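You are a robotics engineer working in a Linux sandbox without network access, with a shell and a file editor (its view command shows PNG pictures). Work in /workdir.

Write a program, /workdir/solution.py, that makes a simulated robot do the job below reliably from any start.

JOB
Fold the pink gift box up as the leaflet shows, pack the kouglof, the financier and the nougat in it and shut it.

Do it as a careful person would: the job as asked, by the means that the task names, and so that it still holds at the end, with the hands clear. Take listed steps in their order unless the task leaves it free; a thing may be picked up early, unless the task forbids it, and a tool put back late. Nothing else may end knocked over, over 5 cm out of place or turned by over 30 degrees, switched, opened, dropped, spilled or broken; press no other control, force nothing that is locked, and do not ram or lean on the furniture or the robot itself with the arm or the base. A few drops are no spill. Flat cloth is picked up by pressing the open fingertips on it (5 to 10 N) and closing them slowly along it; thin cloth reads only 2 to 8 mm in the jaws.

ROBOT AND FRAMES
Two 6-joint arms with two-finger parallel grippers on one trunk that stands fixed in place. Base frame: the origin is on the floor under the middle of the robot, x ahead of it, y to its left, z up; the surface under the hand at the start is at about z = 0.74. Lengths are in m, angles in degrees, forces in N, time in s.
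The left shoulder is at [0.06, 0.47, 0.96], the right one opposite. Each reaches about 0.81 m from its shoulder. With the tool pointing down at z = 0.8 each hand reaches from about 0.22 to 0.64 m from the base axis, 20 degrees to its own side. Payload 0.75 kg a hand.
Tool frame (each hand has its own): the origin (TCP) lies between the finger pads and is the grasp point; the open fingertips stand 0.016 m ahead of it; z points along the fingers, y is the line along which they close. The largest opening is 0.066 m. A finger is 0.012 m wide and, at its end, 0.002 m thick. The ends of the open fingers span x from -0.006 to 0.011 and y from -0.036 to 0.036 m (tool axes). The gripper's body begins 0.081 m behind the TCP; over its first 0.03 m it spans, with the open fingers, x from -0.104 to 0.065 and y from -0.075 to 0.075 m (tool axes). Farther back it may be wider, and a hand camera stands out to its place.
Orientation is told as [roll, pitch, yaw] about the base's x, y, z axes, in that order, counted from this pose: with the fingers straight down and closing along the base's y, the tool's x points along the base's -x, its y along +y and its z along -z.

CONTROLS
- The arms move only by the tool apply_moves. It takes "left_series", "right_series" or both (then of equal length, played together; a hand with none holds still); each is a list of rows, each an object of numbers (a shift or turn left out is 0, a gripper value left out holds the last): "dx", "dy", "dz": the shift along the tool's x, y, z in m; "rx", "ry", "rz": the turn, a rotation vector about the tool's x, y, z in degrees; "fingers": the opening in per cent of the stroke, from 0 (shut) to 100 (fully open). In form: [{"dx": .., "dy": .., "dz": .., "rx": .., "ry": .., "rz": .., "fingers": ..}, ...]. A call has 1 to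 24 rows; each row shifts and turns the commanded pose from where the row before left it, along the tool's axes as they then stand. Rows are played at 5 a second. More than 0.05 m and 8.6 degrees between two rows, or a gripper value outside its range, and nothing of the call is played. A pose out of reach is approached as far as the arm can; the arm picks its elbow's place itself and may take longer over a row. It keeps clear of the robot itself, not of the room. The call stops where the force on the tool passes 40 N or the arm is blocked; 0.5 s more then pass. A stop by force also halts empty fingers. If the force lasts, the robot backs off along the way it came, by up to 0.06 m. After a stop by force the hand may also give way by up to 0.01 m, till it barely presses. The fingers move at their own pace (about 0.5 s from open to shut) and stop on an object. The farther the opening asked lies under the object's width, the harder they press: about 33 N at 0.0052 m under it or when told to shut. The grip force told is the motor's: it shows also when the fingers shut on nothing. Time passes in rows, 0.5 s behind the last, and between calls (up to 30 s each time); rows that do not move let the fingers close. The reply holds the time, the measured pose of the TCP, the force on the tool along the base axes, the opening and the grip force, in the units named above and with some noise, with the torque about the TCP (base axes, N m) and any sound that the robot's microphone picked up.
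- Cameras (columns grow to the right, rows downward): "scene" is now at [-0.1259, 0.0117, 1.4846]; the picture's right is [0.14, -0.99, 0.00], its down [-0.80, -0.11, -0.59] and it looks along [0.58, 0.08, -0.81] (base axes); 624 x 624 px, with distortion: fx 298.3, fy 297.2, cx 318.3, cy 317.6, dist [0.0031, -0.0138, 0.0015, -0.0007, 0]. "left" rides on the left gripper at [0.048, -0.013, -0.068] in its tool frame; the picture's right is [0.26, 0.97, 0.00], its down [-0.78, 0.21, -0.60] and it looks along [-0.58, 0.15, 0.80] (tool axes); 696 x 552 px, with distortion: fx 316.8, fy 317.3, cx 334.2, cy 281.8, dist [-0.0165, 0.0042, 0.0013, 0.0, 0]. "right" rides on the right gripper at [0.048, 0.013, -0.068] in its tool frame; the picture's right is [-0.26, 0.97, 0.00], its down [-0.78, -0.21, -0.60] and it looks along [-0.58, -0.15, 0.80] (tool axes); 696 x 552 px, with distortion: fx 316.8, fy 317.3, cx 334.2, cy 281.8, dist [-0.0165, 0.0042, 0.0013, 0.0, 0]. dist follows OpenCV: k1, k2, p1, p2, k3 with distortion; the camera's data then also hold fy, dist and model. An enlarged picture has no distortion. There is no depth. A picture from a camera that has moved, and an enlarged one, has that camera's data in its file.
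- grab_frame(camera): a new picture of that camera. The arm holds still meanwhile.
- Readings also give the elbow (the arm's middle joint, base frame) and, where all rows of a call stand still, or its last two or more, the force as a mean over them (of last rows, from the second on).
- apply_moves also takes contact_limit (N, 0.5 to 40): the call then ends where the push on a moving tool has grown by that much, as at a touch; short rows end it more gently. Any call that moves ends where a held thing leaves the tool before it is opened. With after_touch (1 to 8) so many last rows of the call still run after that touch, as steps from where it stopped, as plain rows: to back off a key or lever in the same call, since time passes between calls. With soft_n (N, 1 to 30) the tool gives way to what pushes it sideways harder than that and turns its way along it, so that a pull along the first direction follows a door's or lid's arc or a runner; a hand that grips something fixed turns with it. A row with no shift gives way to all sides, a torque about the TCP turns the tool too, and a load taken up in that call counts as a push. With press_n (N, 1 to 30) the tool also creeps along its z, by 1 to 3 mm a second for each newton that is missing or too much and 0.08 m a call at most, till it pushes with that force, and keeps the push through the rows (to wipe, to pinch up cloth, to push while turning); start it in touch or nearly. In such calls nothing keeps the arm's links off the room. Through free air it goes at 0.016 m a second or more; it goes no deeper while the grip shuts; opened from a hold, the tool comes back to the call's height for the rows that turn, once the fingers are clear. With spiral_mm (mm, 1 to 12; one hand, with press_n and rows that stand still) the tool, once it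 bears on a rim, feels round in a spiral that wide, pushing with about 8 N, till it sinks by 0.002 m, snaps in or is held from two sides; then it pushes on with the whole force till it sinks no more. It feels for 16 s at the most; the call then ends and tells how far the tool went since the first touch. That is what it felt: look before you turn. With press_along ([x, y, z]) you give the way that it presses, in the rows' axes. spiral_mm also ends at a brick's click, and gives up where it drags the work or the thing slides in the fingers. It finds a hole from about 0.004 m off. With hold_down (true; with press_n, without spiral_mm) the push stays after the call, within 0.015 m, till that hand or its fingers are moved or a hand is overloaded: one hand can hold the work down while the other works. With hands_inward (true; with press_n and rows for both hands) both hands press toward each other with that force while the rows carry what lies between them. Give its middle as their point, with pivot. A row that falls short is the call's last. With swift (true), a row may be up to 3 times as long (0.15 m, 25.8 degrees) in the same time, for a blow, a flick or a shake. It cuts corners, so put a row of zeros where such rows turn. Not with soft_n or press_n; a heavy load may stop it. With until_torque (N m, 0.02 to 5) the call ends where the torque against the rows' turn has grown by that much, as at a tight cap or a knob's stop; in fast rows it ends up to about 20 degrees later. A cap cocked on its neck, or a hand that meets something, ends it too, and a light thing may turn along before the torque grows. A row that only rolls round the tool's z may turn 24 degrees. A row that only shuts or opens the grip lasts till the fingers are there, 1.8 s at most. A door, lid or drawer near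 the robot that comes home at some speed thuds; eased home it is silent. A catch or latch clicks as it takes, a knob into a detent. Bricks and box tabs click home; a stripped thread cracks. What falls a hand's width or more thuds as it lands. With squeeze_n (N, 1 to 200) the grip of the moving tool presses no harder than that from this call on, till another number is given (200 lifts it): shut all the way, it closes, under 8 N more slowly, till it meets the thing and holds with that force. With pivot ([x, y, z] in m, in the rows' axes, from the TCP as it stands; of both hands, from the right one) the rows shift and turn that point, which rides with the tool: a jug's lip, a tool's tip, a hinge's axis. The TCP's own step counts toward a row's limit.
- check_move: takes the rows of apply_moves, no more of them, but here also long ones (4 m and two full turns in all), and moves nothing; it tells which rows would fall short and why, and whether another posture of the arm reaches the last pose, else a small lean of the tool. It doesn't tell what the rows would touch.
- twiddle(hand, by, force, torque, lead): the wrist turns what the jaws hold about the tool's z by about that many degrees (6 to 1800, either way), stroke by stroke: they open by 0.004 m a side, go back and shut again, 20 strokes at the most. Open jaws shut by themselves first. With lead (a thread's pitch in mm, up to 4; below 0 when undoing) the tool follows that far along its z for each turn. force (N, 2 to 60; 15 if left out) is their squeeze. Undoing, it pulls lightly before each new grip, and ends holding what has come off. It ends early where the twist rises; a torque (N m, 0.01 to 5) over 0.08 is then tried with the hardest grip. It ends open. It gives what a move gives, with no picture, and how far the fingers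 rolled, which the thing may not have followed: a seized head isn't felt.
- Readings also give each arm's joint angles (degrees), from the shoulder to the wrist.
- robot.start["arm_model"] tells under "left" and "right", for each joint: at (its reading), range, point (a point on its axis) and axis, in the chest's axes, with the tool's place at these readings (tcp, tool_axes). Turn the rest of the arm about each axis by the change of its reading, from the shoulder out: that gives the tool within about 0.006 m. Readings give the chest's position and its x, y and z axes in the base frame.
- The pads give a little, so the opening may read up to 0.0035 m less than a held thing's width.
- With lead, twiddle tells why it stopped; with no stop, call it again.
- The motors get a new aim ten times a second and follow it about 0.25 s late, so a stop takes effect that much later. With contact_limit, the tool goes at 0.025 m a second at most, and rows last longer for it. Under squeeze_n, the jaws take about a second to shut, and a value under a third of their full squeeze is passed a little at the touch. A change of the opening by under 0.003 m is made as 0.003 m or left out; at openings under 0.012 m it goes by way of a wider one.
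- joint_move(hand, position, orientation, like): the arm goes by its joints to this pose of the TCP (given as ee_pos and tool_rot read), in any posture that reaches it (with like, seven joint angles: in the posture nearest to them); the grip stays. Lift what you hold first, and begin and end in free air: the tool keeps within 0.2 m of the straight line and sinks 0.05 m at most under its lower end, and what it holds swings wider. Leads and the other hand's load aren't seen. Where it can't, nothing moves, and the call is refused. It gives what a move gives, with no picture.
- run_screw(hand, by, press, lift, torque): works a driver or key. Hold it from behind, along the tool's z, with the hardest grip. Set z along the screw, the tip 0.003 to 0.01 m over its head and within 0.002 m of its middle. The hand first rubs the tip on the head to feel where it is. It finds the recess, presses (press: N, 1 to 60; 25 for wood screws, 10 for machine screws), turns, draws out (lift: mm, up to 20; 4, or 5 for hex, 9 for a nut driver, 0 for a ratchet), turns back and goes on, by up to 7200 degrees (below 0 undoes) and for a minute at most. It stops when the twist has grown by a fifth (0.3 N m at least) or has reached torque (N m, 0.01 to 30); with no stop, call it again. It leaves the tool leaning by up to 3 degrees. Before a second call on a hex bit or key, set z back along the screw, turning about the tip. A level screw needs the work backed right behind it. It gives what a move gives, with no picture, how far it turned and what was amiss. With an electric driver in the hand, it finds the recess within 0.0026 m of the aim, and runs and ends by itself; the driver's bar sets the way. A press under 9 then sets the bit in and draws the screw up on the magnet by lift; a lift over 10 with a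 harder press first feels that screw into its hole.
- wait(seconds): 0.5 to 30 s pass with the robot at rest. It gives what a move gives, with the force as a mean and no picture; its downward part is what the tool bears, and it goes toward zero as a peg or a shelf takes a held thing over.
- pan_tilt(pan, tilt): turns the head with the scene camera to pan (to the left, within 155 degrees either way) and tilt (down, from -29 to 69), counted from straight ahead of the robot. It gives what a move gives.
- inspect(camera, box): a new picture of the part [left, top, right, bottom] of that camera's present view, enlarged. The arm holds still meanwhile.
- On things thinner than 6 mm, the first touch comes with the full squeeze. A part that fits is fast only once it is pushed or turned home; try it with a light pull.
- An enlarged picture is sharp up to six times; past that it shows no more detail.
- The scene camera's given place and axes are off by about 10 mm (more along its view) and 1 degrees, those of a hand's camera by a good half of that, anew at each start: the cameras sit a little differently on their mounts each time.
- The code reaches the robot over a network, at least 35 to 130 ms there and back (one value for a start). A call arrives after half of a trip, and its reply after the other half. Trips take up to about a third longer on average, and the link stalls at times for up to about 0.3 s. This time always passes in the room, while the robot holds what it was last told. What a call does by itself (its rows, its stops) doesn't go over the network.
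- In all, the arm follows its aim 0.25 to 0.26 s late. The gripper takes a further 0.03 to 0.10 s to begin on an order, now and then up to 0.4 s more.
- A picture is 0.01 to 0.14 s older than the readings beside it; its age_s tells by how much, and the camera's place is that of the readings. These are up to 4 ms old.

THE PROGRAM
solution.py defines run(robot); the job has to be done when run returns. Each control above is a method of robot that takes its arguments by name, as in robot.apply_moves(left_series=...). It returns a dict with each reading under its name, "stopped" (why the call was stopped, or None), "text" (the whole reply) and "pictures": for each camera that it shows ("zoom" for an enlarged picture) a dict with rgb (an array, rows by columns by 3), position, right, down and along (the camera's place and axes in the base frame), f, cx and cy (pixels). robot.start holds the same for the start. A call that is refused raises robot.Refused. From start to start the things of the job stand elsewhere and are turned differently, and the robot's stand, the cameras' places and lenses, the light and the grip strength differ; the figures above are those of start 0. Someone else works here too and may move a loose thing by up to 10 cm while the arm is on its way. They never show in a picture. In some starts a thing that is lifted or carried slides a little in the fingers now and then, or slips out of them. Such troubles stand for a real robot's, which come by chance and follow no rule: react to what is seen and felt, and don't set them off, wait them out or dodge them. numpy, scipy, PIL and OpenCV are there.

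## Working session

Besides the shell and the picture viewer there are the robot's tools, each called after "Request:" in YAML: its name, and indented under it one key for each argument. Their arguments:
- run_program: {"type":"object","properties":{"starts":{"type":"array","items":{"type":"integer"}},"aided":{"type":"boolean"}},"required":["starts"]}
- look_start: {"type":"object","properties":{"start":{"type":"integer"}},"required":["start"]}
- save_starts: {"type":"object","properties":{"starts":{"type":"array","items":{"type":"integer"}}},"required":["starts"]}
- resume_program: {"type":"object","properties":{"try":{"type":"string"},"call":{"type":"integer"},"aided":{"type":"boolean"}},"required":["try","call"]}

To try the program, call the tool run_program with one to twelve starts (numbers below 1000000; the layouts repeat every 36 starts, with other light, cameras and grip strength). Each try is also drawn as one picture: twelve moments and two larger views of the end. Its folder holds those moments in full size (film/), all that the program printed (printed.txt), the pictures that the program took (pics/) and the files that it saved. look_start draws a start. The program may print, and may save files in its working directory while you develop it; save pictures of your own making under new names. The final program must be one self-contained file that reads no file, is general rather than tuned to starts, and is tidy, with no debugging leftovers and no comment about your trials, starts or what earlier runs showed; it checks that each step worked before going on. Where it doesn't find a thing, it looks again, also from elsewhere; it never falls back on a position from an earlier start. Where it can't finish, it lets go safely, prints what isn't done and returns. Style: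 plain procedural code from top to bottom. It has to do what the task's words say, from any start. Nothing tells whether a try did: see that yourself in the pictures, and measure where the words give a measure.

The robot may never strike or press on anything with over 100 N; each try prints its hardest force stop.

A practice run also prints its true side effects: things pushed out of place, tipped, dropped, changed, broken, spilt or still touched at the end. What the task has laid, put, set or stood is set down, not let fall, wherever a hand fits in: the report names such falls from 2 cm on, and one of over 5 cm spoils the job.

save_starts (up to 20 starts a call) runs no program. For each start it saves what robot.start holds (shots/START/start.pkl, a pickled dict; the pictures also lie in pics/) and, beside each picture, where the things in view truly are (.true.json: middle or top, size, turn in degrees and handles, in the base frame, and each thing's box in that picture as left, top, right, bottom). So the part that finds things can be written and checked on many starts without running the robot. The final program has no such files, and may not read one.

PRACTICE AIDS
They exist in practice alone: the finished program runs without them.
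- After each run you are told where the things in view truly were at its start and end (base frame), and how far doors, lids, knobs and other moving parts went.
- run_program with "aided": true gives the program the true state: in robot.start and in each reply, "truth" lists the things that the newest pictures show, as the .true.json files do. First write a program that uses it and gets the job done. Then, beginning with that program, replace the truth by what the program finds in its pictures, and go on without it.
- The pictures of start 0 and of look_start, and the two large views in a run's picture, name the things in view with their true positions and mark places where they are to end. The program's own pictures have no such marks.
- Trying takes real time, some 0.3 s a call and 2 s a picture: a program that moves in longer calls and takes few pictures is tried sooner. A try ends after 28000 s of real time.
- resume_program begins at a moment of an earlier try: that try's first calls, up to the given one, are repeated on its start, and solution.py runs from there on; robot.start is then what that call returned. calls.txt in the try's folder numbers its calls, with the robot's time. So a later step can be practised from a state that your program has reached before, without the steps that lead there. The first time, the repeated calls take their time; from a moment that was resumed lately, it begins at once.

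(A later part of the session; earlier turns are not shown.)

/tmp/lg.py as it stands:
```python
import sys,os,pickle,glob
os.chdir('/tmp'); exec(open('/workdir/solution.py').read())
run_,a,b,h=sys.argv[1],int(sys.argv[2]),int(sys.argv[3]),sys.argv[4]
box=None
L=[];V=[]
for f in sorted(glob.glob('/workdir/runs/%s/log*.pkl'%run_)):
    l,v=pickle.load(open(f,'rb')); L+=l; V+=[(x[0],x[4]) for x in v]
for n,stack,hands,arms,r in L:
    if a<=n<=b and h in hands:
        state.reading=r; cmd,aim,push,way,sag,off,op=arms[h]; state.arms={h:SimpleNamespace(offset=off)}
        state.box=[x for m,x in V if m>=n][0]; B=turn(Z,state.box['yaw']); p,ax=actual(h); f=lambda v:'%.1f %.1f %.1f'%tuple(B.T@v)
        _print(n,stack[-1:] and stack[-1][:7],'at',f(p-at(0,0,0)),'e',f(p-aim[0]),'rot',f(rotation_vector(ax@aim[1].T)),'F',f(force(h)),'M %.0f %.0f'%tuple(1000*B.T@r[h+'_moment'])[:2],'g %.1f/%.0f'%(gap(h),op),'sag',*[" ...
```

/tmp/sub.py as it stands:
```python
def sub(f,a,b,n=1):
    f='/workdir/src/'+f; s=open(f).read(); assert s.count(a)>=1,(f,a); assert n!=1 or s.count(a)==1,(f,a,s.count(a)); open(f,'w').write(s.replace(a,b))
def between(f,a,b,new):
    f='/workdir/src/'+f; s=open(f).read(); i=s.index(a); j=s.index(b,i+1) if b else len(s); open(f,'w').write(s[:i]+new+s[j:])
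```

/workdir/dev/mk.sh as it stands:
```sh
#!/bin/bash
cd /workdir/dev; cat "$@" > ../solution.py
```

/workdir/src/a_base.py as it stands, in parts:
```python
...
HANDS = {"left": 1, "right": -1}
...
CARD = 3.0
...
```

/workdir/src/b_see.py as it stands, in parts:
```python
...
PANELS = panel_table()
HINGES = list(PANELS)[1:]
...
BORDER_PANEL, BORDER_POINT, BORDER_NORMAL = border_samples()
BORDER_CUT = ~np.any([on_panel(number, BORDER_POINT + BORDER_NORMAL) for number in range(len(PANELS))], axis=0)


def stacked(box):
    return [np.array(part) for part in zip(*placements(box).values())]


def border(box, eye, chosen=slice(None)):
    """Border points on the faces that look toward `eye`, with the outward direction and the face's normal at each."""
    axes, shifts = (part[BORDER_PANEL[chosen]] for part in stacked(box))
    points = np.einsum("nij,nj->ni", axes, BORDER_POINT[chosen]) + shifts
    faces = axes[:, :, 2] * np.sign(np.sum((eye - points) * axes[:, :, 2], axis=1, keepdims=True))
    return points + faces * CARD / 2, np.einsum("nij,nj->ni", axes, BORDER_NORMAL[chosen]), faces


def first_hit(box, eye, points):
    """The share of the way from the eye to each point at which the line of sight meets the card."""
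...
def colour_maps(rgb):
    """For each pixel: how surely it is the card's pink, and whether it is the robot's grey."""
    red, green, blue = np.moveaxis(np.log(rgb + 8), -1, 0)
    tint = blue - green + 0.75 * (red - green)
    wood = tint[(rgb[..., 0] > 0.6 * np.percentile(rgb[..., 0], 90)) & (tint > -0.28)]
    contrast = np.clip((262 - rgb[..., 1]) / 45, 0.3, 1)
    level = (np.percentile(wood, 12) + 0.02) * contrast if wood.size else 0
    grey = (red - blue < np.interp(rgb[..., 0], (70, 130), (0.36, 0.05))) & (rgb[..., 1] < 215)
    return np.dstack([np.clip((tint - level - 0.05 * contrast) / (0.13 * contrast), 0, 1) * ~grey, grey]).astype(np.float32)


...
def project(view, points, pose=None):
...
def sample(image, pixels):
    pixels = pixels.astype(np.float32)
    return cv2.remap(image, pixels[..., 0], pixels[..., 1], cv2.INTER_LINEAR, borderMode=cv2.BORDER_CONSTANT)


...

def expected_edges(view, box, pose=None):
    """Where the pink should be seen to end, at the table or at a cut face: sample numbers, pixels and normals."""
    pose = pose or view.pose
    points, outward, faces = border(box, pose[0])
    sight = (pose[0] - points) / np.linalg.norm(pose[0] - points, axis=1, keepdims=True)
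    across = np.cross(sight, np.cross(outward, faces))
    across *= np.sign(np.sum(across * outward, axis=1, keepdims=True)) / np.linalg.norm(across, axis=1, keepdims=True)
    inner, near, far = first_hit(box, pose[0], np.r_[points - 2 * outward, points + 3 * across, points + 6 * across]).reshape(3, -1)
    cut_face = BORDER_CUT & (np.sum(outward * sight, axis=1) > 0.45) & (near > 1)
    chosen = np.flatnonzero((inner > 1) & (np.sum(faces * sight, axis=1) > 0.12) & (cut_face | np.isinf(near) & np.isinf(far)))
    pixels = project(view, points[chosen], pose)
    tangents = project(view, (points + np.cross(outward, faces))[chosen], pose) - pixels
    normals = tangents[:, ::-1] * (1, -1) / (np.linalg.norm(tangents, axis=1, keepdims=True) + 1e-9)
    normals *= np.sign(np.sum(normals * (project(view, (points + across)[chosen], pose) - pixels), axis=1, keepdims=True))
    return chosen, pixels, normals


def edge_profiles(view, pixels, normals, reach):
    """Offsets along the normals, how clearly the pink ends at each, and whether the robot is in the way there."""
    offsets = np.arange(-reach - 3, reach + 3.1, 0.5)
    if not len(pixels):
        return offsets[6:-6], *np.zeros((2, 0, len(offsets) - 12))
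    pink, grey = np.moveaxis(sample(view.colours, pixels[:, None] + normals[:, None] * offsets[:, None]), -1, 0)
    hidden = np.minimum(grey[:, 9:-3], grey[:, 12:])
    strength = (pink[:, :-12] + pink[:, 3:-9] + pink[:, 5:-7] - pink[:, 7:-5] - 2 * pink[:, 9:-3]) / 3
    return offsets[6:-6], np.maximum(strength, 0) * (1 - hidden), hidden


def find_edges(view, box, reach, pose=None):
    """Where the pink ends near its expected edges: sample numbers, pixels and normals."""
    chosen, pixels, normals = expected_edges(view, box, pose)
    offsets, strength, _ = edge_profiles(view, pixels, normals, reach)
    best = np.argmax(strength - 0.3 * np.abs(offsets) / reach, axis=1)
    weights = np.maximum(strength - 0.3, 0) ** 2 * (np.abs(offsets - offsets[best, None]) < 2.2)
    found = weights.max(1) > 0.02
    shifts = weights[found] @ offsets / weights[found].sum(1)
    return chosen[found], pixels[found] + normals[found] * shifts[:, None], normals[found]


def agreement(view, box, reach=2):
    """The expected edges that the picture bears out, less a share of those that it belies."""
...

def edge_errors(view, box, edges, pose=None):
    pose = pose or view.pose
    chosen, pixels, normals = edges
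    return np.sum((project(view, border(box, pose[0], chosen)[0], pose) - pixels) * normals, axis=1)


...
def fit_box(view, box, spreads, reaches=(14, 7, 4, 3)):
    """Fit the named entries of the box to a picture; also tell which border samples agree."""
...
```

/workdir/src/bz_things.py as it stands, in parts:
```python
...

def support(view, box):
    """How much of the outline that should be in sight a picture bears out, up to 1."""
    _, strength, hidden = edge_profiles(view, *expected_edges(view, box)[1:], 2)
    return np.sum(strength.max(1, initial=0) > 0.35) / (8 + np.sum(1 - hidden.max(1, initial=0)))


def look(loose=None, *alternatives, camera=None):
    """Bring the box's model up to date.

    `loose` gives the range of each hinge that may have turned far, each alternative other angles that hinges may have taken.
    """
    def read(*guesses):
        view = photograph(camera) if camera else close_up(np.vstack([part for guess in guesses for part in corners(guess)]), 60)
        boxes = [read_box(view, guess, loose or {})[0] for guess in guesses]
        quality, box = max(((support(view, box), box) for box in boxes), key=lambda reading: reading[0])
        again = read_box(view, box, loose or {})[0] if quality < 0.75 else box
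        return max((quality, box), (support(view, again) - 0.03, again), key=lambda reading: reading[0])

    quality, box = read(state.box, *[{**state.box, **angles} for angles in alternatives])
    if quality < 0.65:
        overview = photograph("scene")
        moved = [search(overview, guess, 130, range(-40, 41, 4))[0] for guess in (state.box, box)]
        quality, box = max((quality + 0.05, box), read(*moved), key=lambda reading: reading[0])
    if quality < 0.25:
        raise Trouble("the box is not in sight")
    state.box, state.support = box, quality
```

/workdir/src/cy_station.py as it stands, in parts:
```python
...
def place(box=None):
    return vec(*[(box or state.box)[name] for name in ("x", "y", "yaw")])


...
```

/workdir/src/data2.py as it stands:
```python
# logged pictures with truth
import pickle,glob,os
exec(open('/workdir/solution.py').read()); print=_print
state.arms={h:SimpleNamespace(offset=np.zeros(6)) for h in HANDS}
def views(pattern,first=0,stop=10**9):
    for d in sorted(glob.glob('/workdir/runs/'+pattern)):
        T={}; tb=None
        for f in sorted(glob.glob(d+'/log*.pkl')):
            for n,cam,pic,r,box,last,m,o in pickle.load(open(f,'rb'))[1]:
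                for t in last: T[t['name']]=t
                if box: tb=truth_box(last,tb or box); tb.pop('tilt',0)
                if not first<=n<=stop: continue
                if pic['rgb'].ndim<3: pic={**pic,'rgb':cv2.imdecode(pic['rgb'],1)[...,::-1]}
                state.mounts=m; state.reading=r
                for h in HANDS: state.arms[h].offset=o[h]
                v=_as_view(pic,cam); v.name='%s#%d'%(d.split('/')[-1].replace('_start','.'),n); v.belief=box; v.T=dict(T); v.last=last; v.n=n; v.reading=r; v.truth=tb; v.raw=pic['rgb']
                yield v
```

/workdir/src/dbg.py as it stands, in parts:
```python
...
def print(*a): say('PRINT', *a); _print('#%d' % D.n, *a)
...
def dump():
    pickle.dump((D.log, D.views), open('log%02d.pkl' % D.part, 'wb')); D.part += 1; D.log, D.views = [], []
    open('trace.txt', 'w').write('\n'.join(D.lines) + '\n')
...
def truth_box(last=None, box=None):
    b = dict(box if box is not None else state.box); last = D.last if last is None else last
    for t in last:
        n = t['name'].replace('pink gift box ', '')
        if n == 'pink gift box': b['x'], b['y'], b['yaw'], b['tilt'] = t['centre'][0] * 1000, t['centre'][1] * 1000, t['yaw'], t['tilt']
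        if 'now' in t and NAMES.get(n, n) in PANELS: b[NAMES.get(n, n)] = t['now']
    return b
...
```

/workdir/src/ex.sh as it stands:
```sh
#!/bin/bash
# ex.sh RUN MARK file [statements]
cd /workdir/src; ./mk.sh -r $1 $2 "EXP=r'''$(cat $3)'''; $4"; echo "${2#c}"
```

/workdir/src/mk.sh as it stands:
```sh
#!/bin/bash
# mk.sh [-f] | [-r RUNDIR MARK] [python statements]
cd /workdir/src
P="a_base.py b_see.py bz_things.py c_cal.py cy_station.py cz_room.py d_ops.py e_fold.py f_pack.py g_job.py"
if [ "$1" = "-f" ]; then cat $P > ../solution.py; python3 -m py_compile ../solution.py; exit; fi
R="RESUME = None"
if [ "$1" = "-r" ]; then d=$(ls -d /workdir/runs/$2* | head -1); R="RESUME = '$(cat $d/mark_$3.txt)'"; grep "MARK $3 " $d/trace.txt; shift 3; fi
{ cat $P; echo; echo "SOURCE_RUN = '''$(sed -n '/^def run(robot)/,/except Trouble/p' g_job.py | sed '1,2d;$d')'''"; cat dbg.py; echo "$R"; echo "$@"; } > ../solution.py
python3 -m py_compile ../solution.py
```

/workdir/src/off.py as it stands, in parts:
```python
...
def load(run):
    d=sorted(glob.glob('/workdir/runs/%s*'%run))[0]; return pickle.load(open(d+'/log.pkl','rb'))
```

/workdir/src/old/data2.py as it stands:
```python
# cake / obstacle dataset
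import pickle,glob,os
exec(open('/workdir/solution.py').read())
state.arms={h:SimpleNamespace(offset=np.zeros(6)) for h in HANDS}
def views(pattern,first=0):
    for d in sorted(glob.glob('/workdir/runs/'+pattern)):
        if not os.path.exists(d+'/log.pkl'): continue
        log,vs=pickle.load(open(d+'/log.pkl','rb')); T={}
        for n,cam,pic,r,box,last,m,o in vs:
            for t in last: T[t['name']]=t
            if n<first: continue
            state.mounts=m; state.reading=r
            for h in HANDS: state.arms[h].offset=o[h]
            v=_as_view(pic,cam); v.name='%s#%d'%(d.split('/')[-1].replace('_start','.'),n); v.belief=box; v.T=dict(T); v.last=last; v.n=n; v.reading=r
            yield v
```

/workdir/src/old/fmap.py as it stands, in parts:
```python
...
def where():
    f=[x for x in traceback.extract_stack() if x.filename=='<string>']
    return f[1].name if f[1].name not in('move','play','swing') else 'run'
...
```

Request:
resume_program:
  try: "084_start8"
  call: 601
  aided: true

```text
start 8: the program ran to its end; ended at 1116 s after 18 calls; force stops 0; side effects: none; picture: runs/085_start8/film.png
truly, at the start (base frame, m): pink gift box middle [0.377, 0.146, 0.741], turned -91.0 degrees; kouglof middle [0.586, -0.151, 0.755], turned 110.0 degrees; pink gift box inside top [0.381, 0.146, 0.743], turned -91.0 degrees; financier middle [0.51, -0.178, 0.753], turned 110.0 degrees; nougat middle [0.435, -0.205, 0.754], turned 110.0 degrees; pink gift box front wall middle [0.297, 0.148, 0.741], turned to 0.0 degrees (shut 90.0, open 0.0); pink gift box right front ear middle [0.295, 0.021, 0.741], turned to -0.0 degrees (shut 90.0, open 0.0); pink gift box back wall middle [0.458, 0.145, 0.741], turned to -0.0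 degrees (shut 90.0, open 0.0); pink gift box left front ear middle [0.3, 0.275, 0.741], turned to -0.0 degrees (shut 90.0, open 0.0); pink gift box right outer wall middle [0.374, 0.009, 0.741], turned to -0.0 degrees (shut 90.0, open 0.0); pink gift box right inner wall middle [0.373, -0.055, 0.741], turned to 0.0 degrees (shut 90.0, open 0.0); pink gift box left outer wall middle [0.38, 0.284, 0.741], turned to -0.0 degrees (shut 90.0, open 0.0); pink gift box right wall top middle [0.374, -0.023, 0.741], turned to -0.0 degrees (shut 90.0, open 0.0); pink gift box right back ear middle [0.454, 0.018, 0.741], turned to 0.0 degrees (shut 90.0, open 0.0); pink gift box left wall top middle [0.38, 0.316, 0.741], turned to -0.0 degrees (shut 90.0, open 0.0); pink gift box left back ear middle [0.458, 0.272, 0.741], turned to 0.0 degrees (shut 90.0, open 0.0)
truly, at the end (base frame, m): pink gift box middle [0.307, 0.047, 0.741], turned -42.0 degrees; kouglof middle [0.312, 0.053, 0.754], turned 159.0 degrees; pink gift box inside top [0.31, 0.05, 0.743], turned -42.0 degrees; financier middle [0.276, 0.089, 0.752], turned -123.0 degrees; nougat middle [0.435, -0.205, 0.754], turned 110.0 degrees; pink gift box lid middle [0.356, 0.102, 0.845], turned to -24.8 degrees (shut 90.0, open 0.0); pink gift box back wall middle [0.342, 0.086, 0.771], turned to 89.6 degrees (shut 90.0, open 0.0); pink gift box front wall middle [0.273, 0.009, 0.77], turned to 89.7 degrees (shut 90.0, open 0.0); pink gift box left lid wing middle [0.275, 0.15, 0.854], turned to 102.6 degrees (shut 90.0, open 0.0); pink gift box right lid wing middle [0.413, 0.026, 0.854], turned to 102.6 degrees (shut 90.0, open 0.0); pink gift box left wall top middle [0.229, 0.118, 0.8], turned to 88.4 degrees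 (shut 90.0, open 0.0); pink gift box right wall top middle [0.386, -0.023, 0.8], turned to 86.6 degrees (shut 90.0, open 0.0); pink gift box tuck flap middle [0.373, 0.12, 0.915], turned to 16.2 degrees (shut 90.0, open 0.0); pink gift box left inner wall middle [0.232, 0.115, 0.772], turned to 90.9 degrees (shut 90.0, open 0.0); pink gift box right inner wall middle [0.383, -0.021, 0.772], turned to 92.7 degrees (shut 90.0, open 0.0); pink gift box left back ear middle [0.249, 0.139, 0.769], turned to 89.4 degrees (shut 90.0, open 0.0)
truly, parts that move: pink gift box front wall turns from 90 (shut) to 0 (open) degrees: 0 at the start, 0 to 147.2 on the way, 89.7 at the end; pink gift box right front ear turns from 90 (shut) to 0 (open) degrees: -0 at the start, -25.5 to 149.2 on the way, 89.4 at the end; pink gift box back wall turns from 90 (shut) to 0 (open) degrees: -0 at the start, -0 to 148.9 on the way, 89.6 at the end; pink gift box left front ear turns from 90 (shut) to 0 (open) degrees: -0 at the start, -25.5 to 151.2 on the way, 89.4 at the end; pink gift box right outer wall turns from 90 (shut) to 0 (open) degrees: -0 at the start, -0.1 to 90.4 on the way, 89.5 at the end; pink gift box right inner wall turns from 90 (shut) to 0 (open) degrees: 0 at the start, 0 to 110.2 on the way, 92.7 at the end; pink gift box left outer wall turns from 90 (shut) to 0 (open) degrees: -0 at the start, -0.1 to 90.5 on the way, 89.5 at the end; pink gift box right wall top turns from 90 (shut) to 0 (open) degrees: -0 at the start, -0.4 to 93.8 on the way, 86.6 at the end
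pack kouglof
    grip r[342 46 11 e 2 2 1 F 1 3 -0 g43]
```

```bash
cd /workdir/src; cat > /tmp/e1.py <<'E'
pass
E
ls ../runs/084_start8/ | grep mark_c6; ./ex.sh 084_start8 c620 /tmp/e1.py "QUIET=100"
```

```text
mark_c601.txt
mark_c620.txt
mark_c645.txt
mark_c664.txt
mark_c691.txt
620
```

Request:
resume_program:
  try: "084_start8"
  call: 620
  aided: true

```text
start 8: the program ran to its end; ended at 1117 s after 0 calls; force stops 0; side effects: wj kouglof broken; picture: runs/086_start8/film.png
truly, at the start (base frame, m): pink gift box middle [0.377, 0.146, 0.741], turned -91.0 degrees; kouglof middle [0.586, -0.151, 0.755], turned 110.0 degrees; pink gift box inside top [0.381, 0.146, 0.743], turned -91.0 degrees; financier middle [0.51, -0.178, 0.753], turned 110.0 degrees; nougat middle [0.435, -0.205, 0.754], turned 110.0 degrees; pink gift box front wall middle [0.297, 0.148, 0.741], turned to 0.0 degrees (shut 90.0, open 0.0); pink gift box right front ear middle [0.295, 0.021, 0.741], turned to -0.0 degrees (shut 90.0, open 0.0); pink gift box back wall middle [0.458, 0.145, 0.741], turned to -0.0 degrees (shut 90.0, open 0.0); pink gift box left front ear middle [0.3, 0.275, 0.741], turned to -0.0 degrees (shut 90.0, open 0.0); pink gift box right outer wall middle [0.374, 0.009, 0.741], turned to -0.0 degrees (shut 90.0, open 0.0); pink gift box right inner wall middle [0.373, -0.055, 0.741], turned to 0.0 degrees (shut 90.0, open 0.0); pink gift box left outer wall middle [0.38, 0.284, 0.741], turned to -0.0 degrees (shut 90.0, open 0.0); pink gift box right wall top middle [0.374, -0.023, 0.741], turned to -0.0 degrees (shut 90.0, open 0.0); pink gift box right back ear middle [0.454, 0.018, 0.741], turned to 0.0 degrees (shut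 90.0, open 0.0); pink gift box left wall top middle [0.38, 0.316, 0.741], turned to -0.0 degrees (shut 90.0, open 0.0); pink gift box left back ear middle [0.458, 0.272, 0.741], turned to 0.0 degrees (shut 90.0, open 0.0)
truly, at the end (base frame, m): pink gift box middle [0.308, 0.047, 0.741], turned -42.0 degrees; kouglof middle [0.317, 0.057, 0.754], turned 157.0 degrees; pink gift box inside top [0.31, 0.05, 0.743], turned -42.0 degrees; financier middle [0.276, 0.089, 0.752], turned -123.0 degrees; nougat middle [0.435, -0.205, 0.754], turned 110.0 degrees; pink gift box lid middle [0.356, 0.102, 0.845], turned to -24.8 degrees (shut 90.0, open 0.0); pink gift box back wall middle [0.342, 0.086, 0.771], turned to 89.6 degrees (shut 90.0, open 0.0); pink gift box front wall middle [0.273, 0.009, 0.77], turned to 89.7 degrees (shut 90.0, open 0.0); pink gift box right lid wing middle [0.413, 0.026, 0.854], turned to 102.6 degrees (shut 90.0, open 0.0); pink gift box left lid wing middle [0.275, 0.15, 0.854], turned to 102.6 degrees (shut 90.0, open 0.0); pink gift box right wall top middle [0.386, -0.023, 0.8], turned to 86.6 degrees (shut 90.0, open 0.0); pink gift box left wall top middle [0.229, 0.118, 0.8], turned to 88.4 degrees (shut 90.0, open 0.0); pink gift box tuck flap middle [0.373, 0.12, 0.915], turned to 16.2 degrees (shut 90.0, open 0.0); pink gift box right inner wall middle [0.383, -0.021, 0.772], turned to 92.7 degrees (shut 90.0, open 0.0); pink gift box left inner wall middle [0.232, 0.115, 0.772], turned to 90.9 degrees (shut 90.0, open 0.0); pink gift box right back ear middle [0.405, -0.001, 0.769], turned to 89.4 degrees (shut 90.0, open 0.0)
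truly, parts that move: pink gift box front wall turns from 90 (shut) to 0 (open) degrees: 0 at the start, 0 to 89.7 on the way, 89.7 at the end; pink gift box right front ear turns from 90 (shut) to 0 (open) degrees: -0 at the start, -0 to -0 on the way, -0 at the end; pink gift box back wall turns from 90 (shut) to 0 (open) degrees: -0 at the start, -0 to 89.6 on the way, 89.6 at the end; pink gift box left front ear turns from 90 (shut) to 0 (open) degrees: -0 at the start, -0 to -0 on the way, -0 at the end; pink gift box right outer wall turns from 90 (shut) to 0 (open) degrees: -0 at the start, -0 to -0 on the way, -0 at the end; pink gift box right inner wall turns from 90 (shut) to 0 (open) degrees: 0 at the start, 0 to 92.7 on the way, 92.7 at the end; pink gift box left outer wall turns from 90 (shut) to 0 (open) degrees: -0 at the start, -0 to 89.5 on the way, 89.5 at the end; pink gift box right wall top turns from 90 (shut) to 0 (open) degrees: -0 at the start, -0 to 86.6 on the way, 86.6 at the end
```

```bash
cd /workdir/src; cat > /workdir/solution.py <<'E'
def run(robot):
    pass
E
```

```text
(no output)
```

Request:
resume_program:
  try: "084_start8"
  call: 614

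```text
start 8: the program ran to its end; ended at 1105 s after 0 calls; force stops 0; side effects: wj kouglof is still touched; picture: runs/087_start8/film.png
truly, at the start (base frame, m): pink gift box middle [0.377, 0.146, 0.741], turned -91.0 degrees; kouglof middle [0.586, -0.151, 0.755], turned 110.0 degrees; pink gift box inside top [0.381, 0.146, 0.743], turned -91.0 degrees; financier middle [0.51, -0.178, 0.753], turned 110.0 degrees; nougat middle [0.435, -0.205, 0.754], turned 110.0 degrees; pink gift box front wall middle [0.297, 0.148, 0.741], turned to 0.0 degrees (shut 90.0, open 0.0); pink gift box right front ear middle [0.295, 0.021, 0.741], turned to -0.0 degrees (shut 90.0, open 0.0); pink gift box back wall middle [0.458, 0.145, 0.741], turned to -0.0 degrees (shut 90.0, open 0.0); pink gift box left front ear middle [0.3, 0.275, 0.741], turned to -0.0 degrees (shut 90.0, open 0.0); pink gift box right outer wall middle [0.374, 0.009, 0.741], turned to -0.0 degrees (shut 90.0, open 0.0); pink gift box right inner wall middle [0.373, -0.055, 0.741], turned to 0.0 degrees (shut 90.0, open 0.0); pink gift box left outer wall middle [0.38, 0.284, 0.741], turned to -0.0 degrees (shut 90.0, open 0.0); pink gift box right wall top middle [0.374, -0.023, 0.741], turned to -0.0 degrees (shut 90.0, open 0.0); pink gift box right back ear middle [0.454, 0.018, 0.741], turned to 0.0 degrees (shut 90.0, open 0.0); pink gift box left wall top middle [0.38, 0.316, 0.741], turned to -0.0 degrees (shut 90.0, open 0.0); pink gift box left back ear middle [0.458, 0.272, 0.741], turned to 0.0 degrees (shut 90.0, open 0.0)
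truly, at the end (base frame, m): pink gift box middle [0.307, 0.047, 0.741], turned -42.0 degrees; kouglof middle [0.585, -0.151, 0.8], turned 109.0 degrees; pink gift box inside top [0.31, 0.05, 0.743], turned -42.0 degrees; financier middle [0.276, 0.089, 0.752], turned -123.0 degrees; nougat middle [0.435, -0.205, 0.754], turned 110.0 degrees; gold cake dish middle [0.51, -0.178, 0.744], turned 110.0 degrees; pink gift box right outer wall middle [0.388, -0.025, 0.771], turned to 89.5 degrees (shut 90.0, open 0.0); pink gift box right wall top middle [0.386, -0.023, 0.8], turned to 86.6 degrees (shut 90.0, open 0.0); pink gift box right inner wall middle [0.383, -0.021, 0.772], turned to 92.7 degrees (shut 90.0, open 0.0); twine spool middle [0.585, -0.39, 0.757], turned 180.0 degrees; pink gift box right lid wing middle [0.413, 0.026, 0.854], turned to 102.6 degrees (shut 90.0, open 0.0); twine spool middle [0.465, -0.39, 0.757], turned 180.0 degrees; pink gift box left lid wing middle [0.275, 0.15, 0.854], turned to 102.6 degrees (shut 90.0, open 0.0); leaflet middle [0.801, 0.1, 0.873], turned -94.0 degrees; pink gift box back wall middle [0.342, 0.086, 0.771], turned to 89.6 degrees (shut 90.0, open 0.0); pink gift box tuck flap middle [0.373, 0.12, 0.915], turned to 16.2 degrees (shut 90.0, open 0.0)
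truly, parts that move: pink gift box front wall turns from 90 (shut) to 0 (open) degrees: 0 at the start, 0 to 89.7 on the way, 89.7 at the end; pink gift box right front ear turns from 90 (shut) to 0 (open) degrees: -0 at the start, -0 to -0 on the way, -0 at the end; pink gift box back wall turns from 90 (shut) to 0 (open) degrees: -0 at the start, -0 to 89.6 on the way, 89.6 at the end; pink gift box left front ear turns from 90 (shut) to 0 (open) degrees: -0 at the start, -0 to -0 on the way, -0 at the end; pink gift box right outer wall turns from 90 (shut) to 0 (open) degrees: -0 at the start, -0 to 89.5 on the way, 89.5 at the end; pink gift box right inner wall turns from 90 (shut) to 0 (open) degrees: 0 at the start, 0 to 92.7 on the way, 92.7 at the end; pink gift box left outer wall turns from 90 (shut) to 0 (open) degrees: -0 at the start, -0 to 89.5 on the way, 89.5 at the end; pink gift box right wall top turns from 90 (shut) to 0 (open) degrees: -0 at the start, -0 to 86.6 on the way, 86.6 at the end
```

Request:
resume_program:
  try: "084_start8"
  call: 619

```text
start 8: the program ran to its end; ended at 1114 s after 0 calls; force stops 0; side effects: wj kouglof is still touched; picture: runs/088_start8/film.png
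truly, at the start (base frame, m): pink gift box middle [0.377, 0.146, 0.741], turned -91.0 degrees; kouglof middle [0.586, -0.151, 0.755], turned 110.0 degrees; pink gift box inside top [0.381, 0.146, 0.743], turned -91.0 degrees; financier middle [0.51, -0.178, 0.753], turned 110.0 degrees; nougat middle [0.435, -0.205, 0.754], turned 110.0 degrees; pink gift box front wall middle [0.297, 0.148, 0.741], turned to 0.0 degrees (shut 90.0, open 0.0); pink gift box right front ear middle [0.295, 0.021, 0.741], turned to -0.0 degrees (shut 90.0, open 0.0); pink gift box back wall middle [0.458, 0.145, 0.741], turned to -0.0 degrees (shut 90.0, open 0.0); pink gift box left front ear middle [0.3, 0.275, 0.741], turned to -0.0 degrees (shut 90.0, open 0.0); pink gift box right outer wall middle [0.374, 0.009, 0.741], turned to -0.0 degrees (shut 90.0, open 0.0); pink gift box right inner wall middle [0.373, -0.055, 0.741], turned to 0.0 degrees (shut 90.0, open 0.0); pink gift box left outer wall middle [0.38, 0.284, 0.741], turned to -0.0 degrees (shut 90.0, open 0.0); pink gift box right wall top middle [0.374, -0.023, 0.741], turned to -0.0 degrees (shut 90.0, open 0.0); pink gift box right back ear middle [0.454, 0.018, 0.741], turned to 0.0 degrees (shut 90.0, open 0.0); pink gift box left wall top middle [0.38, 0.316, 0.741], turned to -0.0 degrees (shut 90.0, open 0.0); pink gift box left back ear middle [0.458, 0.272, 0.741], turned to 0.0 degrees (shut 90.0, open 0.0)
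truly, at the end (base frame, m): pink gift box middle [0.307, 0.047, 0.741], turned -42.0 degrees; kouglof middle [0.316, 0.055, 0.758], turned 157.0 degrees; pink gift box inside top [0.31, 0.05, 0.743], turned -42.0 degrees; financier middle [0.276, 0.089, 0.752], turned -123.0 degrees; pink gift box back wall middle [0.342, 0.086, 0.771], turned to 89.6 degrees (shut 90.0, open 0.0); pink gift box front wall middle [0.273, 0.009, 0.77], turned to 89.7 degrees (shut 90.0, open 0.0); pink gift box right inner wall middle [0.383, -0.021, 0.772], turned to 92.7 degrees (shut 90.0, open 0.0); pink gift box left inner wall middle [0.232, 0.115, 0.772], turned to 90.9 degrees (shut 90.0, open 0.0); pink gift box lid middle [0.356, 0.102, 0.845], turned to -24.8 degrees (shut 90.0, open 0.0); pink gift box right back ear middle [0.405, -0.001, 0.769], turned to 89.4 degrees (shut 90.0, open 0.0); pink gift box left back ear middle [0.249, 0.139, 0.769], turned to 89.4 degrees (shut 90.0, open 0.0); pink gift box left outer wall middle [0.227, 0.12, 0.771], turned to 89.5 degrees (shut 90.0, open 0.0); pink gift box left front ear middle [0.21, 0.096, 0.769], turned to 89.4 degrees (shut 90.0, open 0.0); pink gift box left wall top middle [0.229, 0.118, 0.8], turned to 88.4 degrees (shut 90.0, open 0.0); pink gift box right lid wing middle [0.413, 0.026, 0.854], turned to 102.6 degrees (shut 90.0, open 0.0); pink gift box left lid wing middle [0.275, 0.15, 0.854], turned to 102.6 degrees (shut 90.0, open 0.0)
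truly, parts that move: pink gift box front wall turns from 90 (shut) to 0 (open) degrees: 0 at the start, 0 to 89.7 on the way, 89.7 at the end; pink gift box right front ear turns from 90 (shut) to 0 (open) degrees: -0 at the start, -0 to -0 on the way, -0 at the end; pink gift box back wall turns from 90 (shut) to 0 (open) degrees: -0 at the start, -0 to 89.6 on the way, 89.6 at the end; pink gift box left front ear turns from 90 (shut) to 0 (open) degrees: -0 at the start, -0 to 89.4 on the way, 89.4 at the end; pink gift box right outer wall turns from 90 (shut) to 0 (open) degrees: -0 at the start, -0 to -0 on the way, -0 at the end; pink gift box right inner wall turns from 90 (shut) to 0 (open) degrees: 0 at the start, 0 to 92.7 on the way, 92.7 at the end; pink gift box left outer wall turns from 90 (shut) to 0 (open) degrees: -0 at the start, -0 to 89.5 on the way, 89.5 at the end; pink gift box right wall top turns from 90 (shut) to 0 (open) degrees: -0 at the start, -0 to 86.6 on the way, 86.6 at the end
```

```bash
cd /workdir/src; ./mk.sh; cat /tmp/sub.py; mkdir -p /workdir/dev; cp /tmp/sub.py /tmp/lg.py /workdir/dev/ 2>/dev/null; cat > /workdir/dev/mkset.py <<'E'
exec(open('/workdir/src/data2.py').read())
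import collections
S=[]
for d in sorted(glob.glob('/workdir/runs/*/log00.pkl')):
    d=d.split('/')[-2]
    if int(d[:3])<60: continue
    last=None;k=0
    try:
      for v in views(d):
        if v.camera!='scene' or v.focal[0]<600 or not v.belief or not v.truth: continue
        fresh=truth_box(v.last,{})
        if 'x' not in fresh: continue
        t=v.truth; sig=np.r_[place(t),[t[h] for h in HINGES]]
        hands=np.r_[v.reading['left_ee_pos'],v.reading['right_ee_pos']]
        if last is not None and np.abs(sig-last).max()<6: continue
        if np.abs(sig[3:]).max()<2: continue
        last=sig;k+=1
        S.append(dict(name=v.name,jpg=cv2.imencode('.jpg',v.raw[...,::-1],[cv2.IMWRITE_JPEG_QUALITY,97,cv2.IMWRITE_JPEG_SAMPLING_FACTOR,cv2.IMWRITE_JPEG_SAMPLING_FACTOR_444])[1],pose=v.pose,focal=v.focal,centre=v.centre,dist=v.dist,belief=v.belief,truth=t,fresh=[h for h in HINGES if h in fresh],F=max(np.linalg.norm(v.reading[h+'_ft_force']) for h in HANDS)))
    except Exception as e: print(d,e)
    print(d,k,end='; ')
pickle.dump(S,open('/workdir/dev/set.pkl','wb')); print(len(S))
E
time python3 /workdir/dev/mkset.py; ls -la /workdir/dev/set.pkl
```

```text
def sub(f,a,b,n=1):
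    f='/workdir/src/'+f; s=open(f).read(); assert s.count(a)>=1,(f,a); assert n!=1 or s.count(a)==1,(f,a,s.count(a)); open(f,'w').write(s.replace(a,b))
def between(f,a,b,new):
    f='/workdir/src/'+f; s=open(f).read(); i=s.index(a); j=s.index(b,i+1) if b else len(s); open(f,'w').write(s[:i]+new+s[j:])
070_start10 9; 070_start16 25; 070_start3 10; 070_start8 8; 071_start10 75; 071_start13 27; 071_start16 55; 071_start3 63; 071_start5 62; 071_start8 58; 072_start8 10; 073_start8 4; 074_start8 13; 075_start8 5; 076_start8 10; 077_start8 7; 078_start8 10; 079_start8 8; 080_start10 76; 080_start13 31; 080_start16 27; 080_start3 10; 080_start5 0; 080_start8 23; 081_start8 3; 082_start8 0; 083_start5 0; 084_start13 62; 084_start16 47; 084_start3 22; 084_start5 30; 084_start8 58; 085_start8 0; 086_start8 0; 848
-rw-r--r-- 1 agent agent 136568809 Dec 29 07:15 /workdir/dev/set.pkl
real	0m34.574s
user	0m31.535s
sys	0m3.053s
```

```bash
cd /workdir/src; cp b_see.py old/b_see_v1.py; cp bz_things.py old/bz_things_v1.py; cp /workdir/solution.py /workdir/dev/sol_old.py; cat > /tmp/p.py <<'E'
exec(open('/tmp/sub.py').read())
sub('b_see.py','''for number in range(len(PANELS))], axis=0)
''','''for number in range(len(PANELS))], axis=0)
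BORDER_HINGE = ~BORDER_CUT & (np.sum(BORDER_NORMAL * [list(PANELS.values())[n].outward for n in BORDER_PANEL], axis=1) < -0.99)
''')
sub('b_see.py','''    """For each pixel: how surely it is the card's pink, and whether it is the robot's grey."""''','''    """For each pixel: how surely it is the card's pink, whether it is the robot's grey, and its brightness."""''')
sub('b_see.py','''0, 1) * ~grey, grey]).astype''','''0, 1) * ~grey, grey, green]).astype''')
between('b_see.py','def expected_edges','def edge_errors','''def expected_edges(view, box, pose=None):
    """The border samples that a picture should show, with their pixels and normals there.

    Where a sample stands before more card, `inside` is set, and `lag` tells how far off in pixels the change of shade lies.
    """
    pose = pose or view.pose
    points, outward, faces = border(box, pose[0])
    sight = (pose[0] - points) / np.linalg.norm(pose[0] - points, axis=1, keepdims=True)
    across = np.cross(sight, np.cross(outward, faces))
    across *= np.sign(np.sum(across * outward, axis=1, keepdims=True)) / np.linalg.norm(across, axis=1, keepdims=True)
    own, near, far = first_hit(box, pose[0], np.r_[points - 3 * outward, points + 3 * across, points + 6 * across]).reshape(3, -1)
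    folds = np.array([0] + [box[name] for name in HINGES])[BORDER_PANEL] * BORDER_HINGE
    free = np.isinf(near) & np.isinf(far)
    inside = np.isfinite(near) & np.isfinite(far) & ((near > 1.008) | (np.abs(np.abs(folds) - 62) < 42) & (near > 0.99))
    chosen = np.flatnonzero((own > 1) & (np.sum(faces * sight, axis=1) > 0.1) & (free | inside))
    concave = np.sign(np.sum(faces * stacked(box)[0][BORDER_PANEL, :, 2], axis=1))
    lag = -CARD / 2 * (faces * (BORDER_CUT & (np.sum(outward * sight, axis=1) > 0))[:, None]
                       + outward * (concave * np.tan(np.radians(np.clip(folds, -100, 100)) / 2))[:, None])
    pixels, tangents, aside, lag = project(view, (points + [0 * lag, np.cross(outward, faces), across, lag])[:, chosen], pose)
    normals = (tangents - pixels)[:, ::-1] * (1, -1) / (np.linalg.norm(tangents - pixels, axis=1, keepdims=True) + 1e-9)
    normals *= np.sign(np.sum(normals * (aside - pixels), axis=1, keepdims=True))
    return SimpleNamespace(chosen=chosen, pixels=pixels, normals=normals, inside=inside[chosen],
                           lag=np.sum((lag - pixels) * normals, axis=1) * inside[chosen])


def edge_profiles(view, edges, reach):
    """Offsets along the edges' normals, how clearly an edge shows at each, and whether the robot is in the way there."""
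    offsets = np.arange(-reach - 5, reach + 5.1, 0.5)
    if not len(edges.chosen):
        return offsets[10:-10], *np.zeros((2, 0, len(offsets) - 20))
    across = edges.pixels[:, None] + edges.normals[:, None] * (offsets + edges.lag[:, None])[..., None]
    pink, grey, shade = np.moveaxis(sample(view.colours, across), -1, 0)

    def at_offset(profile, pixels):
        return profile[:, 10 + int(2 * pixels):len(offsets) - 10 + int(2 * pixels)]

    ending = (sum(at_offset(pink, d) for d in (-3, -1.5, -0.5)) - at_offset(pink, 0.5) - 2 * at_offset(pink, 1.5)) / 3
    slope = np.abs(np.gradient(shade, axis=1))
    change = sum(at_offset(slope, d) * (3 - abs(d)) for d in np.arange(-2.5, 2.6, 0.5)) / 3
    change = np.maximum(change - 2 * (at_offset(slope, -5) + at_offset(slope, 5)) - 0.03, 0)
    change *= np.minimum(at_offset(pink, -5), at_offset(pink, 5)) / (change + 0.08)
    hidden = np.where(edges.inside[:, None], np.maximum(at_offset(grey, -5), at_offset(grey, 5)),
                      np.minimum(at_offset(grey, 1.5), at_offset(grey, 3)))
    return offsets[10:-10], np.where(edges.inside[:, None], change, np.maximum(ending, 0)) * (1 - hidden), hidden


def find_edges(view, box, reach, pose=None):
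    """Where edges show near the expected ones: sample numbers, pixels and normals."""
    edges = expected_edges(view, box, pose)
    offsets, strength, _ = edge_profiles(view, edges, reach)
    best = np.argmax(strength - 0.3 * np.abs(offsets) / reach, axis=1)
    weights = np.maximum(strength - 0.3, 0) ** 2 * (np.abs(offsets - offsets[best, None]) < 2.2)
    found = weights.max(1) > 0.02
    shifts = weights[found] @ offsets / weights[found].sum(1)
    return edges.chosen[found], edges.pixels[found] + edges.normals[found] * shifts[:, None], edges.normals[found]


def evidence(view, box):
    """For each expected edge: how clearly it shows, how surely it should, and whether it stands before more card."""
    edges = expected_edges(view, box)
    _, strength, hidden = edge_profiles(view, edges, 2)
    return strength.max(1, initial=0), 1 - hidden.max(1, initial=0), edges


def agreement(view, box):
    """The expected edges that the picture bears out, less a share of those that it belies."""
    strength, due, edges = evidence(view, box)
    return np.sum(strength - due * np.where(edges.inside, 0.25, 0.35))


''')
between('bz_things.py','def support','def look','''def support(view, box):
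    """How much of the outline that should be in sight a picture bears out, up to 1."""
    strength, due, edges = evidence(view, box)
    return np.sum(strength > 0.3) / (8 + due.sum())


''')
E
python3 /tmp/p.py; ./mk.sh; cat > /workdir/dev/bench.py <<'E'
import pickle,sys,time
exec(open(SOL if 'SOL' in globals() else '/workdir/solution.py').read()); print=_print
S=pickle.load(open('/workdir/dev/set.pkl','rb'))
def mkview(s):
    rgb=cv2.GaussianBlur(cv2.imdecode(s['jpg'],1)[...,::-1].astype(np.float32),(0,0),0.7)
    return SimpleNamespace(camera='scene',rgb=rgb,colours=colour_maps(rgb),focal=s['focal'],centre=s['centre'],dist=s['dist'],pose=s['pose'])
def draw(v,box):
    im=np.ascontiguousarray(np.clip(v.rgb,0,255).astype('u1')); st,due,e=evidence(v,box)
    for p,n,l,i,a,d in zip(e.pixels,e.normals,e.lag,e.inside,st,due):
        cv2.circle(im,tuple(np.round(p+n*l).astype(int).tolist()),2,(128,128,128) if d<.5 else ((0,255,255) if i else (0,255,0)) if a>.3 else (255,255,0) if i else (0,0,255),-1)
    return im
def fitted(v,s):
    t=dict(s['truth']); t['x']+=5; t['y']+=2
    return fit_box(v,t,{'x':15,'y':15,'yaw':2},(20,14,7,4,3))[0]
def show(ims,n=2,size=620):
    ims=[cv2.resize(o,(size,size)) for o in ims]; ims+=[0*ims[0]]*(-len(ims)%n)
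    cv2.imwrite('/tmp/o.png',np.vstack([np.hstack(ims[i:i+n]) for i in range(0,len(ims),n)])[...,::-1])
byname={s['name']:s for s in S}
E
cat > /tmp/a.py <<'E'
exec(open('/workdir/dev/bench.py').read())
print([n for n in byname if n.startswith('084.5') or n.startswith('084.3')])
ims=[]
for n in ('084.3#290','084.5#370','084.13#564','084.16#522'):
    s=byname.get(n) or [x for x in S if x['name'].startswith(n[:7])][-1]
    v=mkview(s); b=fitted(v,s); t0=time.time(); a=[agreement(v,b) for _ in range(20)]; print(s['name'],a[0],support(v,b),(time.time()-t0)/20); ims.append(draw(v,b))
show(ims)
E
python3 /tmp/a.py
```

```text
['084.3#102', '084.3#124', '084.3#134', '084.3#137', '084.3#146', '084.3#155', '084.3#159', '084.3#177', '084.3#181', '084.3#213', '084.3#217', '084.3#241', '084.3#244', '084.3#266', '084.3#269', '084.3#287', '084.3#290', '084.3#307', '084.3#325', '084.3#328', '084.3#336', '084.3#339', '084.5#103', '084.5#125', '084.5#128', '084.5#138', '084.5#141', '084.5#150', '084.5#159', '084.5#163', '084.5#178', '084.5#213', '084.5#216', '084.5#239', '084.5#242', '084.5#266', '084.5#269', '084.5#289', '084.5#292', '084.5#311', '084.5#319', '084.5#326', '084.5#329', '084.5#335', '084.5#338', '084.5#347', '084.5#350', '084.5#370', '084.5#394', '084.5#396', '084.5#411', '084.5#437']
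084.3#290 127.40917250858612 0.8656409358516994 0.00322345495223999
084.5#370 241.6146206947328 0.9322651128914785 0.0036735773086547852
084.13#564 104.59922312702729 0.9916027816675765 0.003312265872955322
084.16#522 98.04683921509957 0.794812445397368 0.0031997323036193847
```

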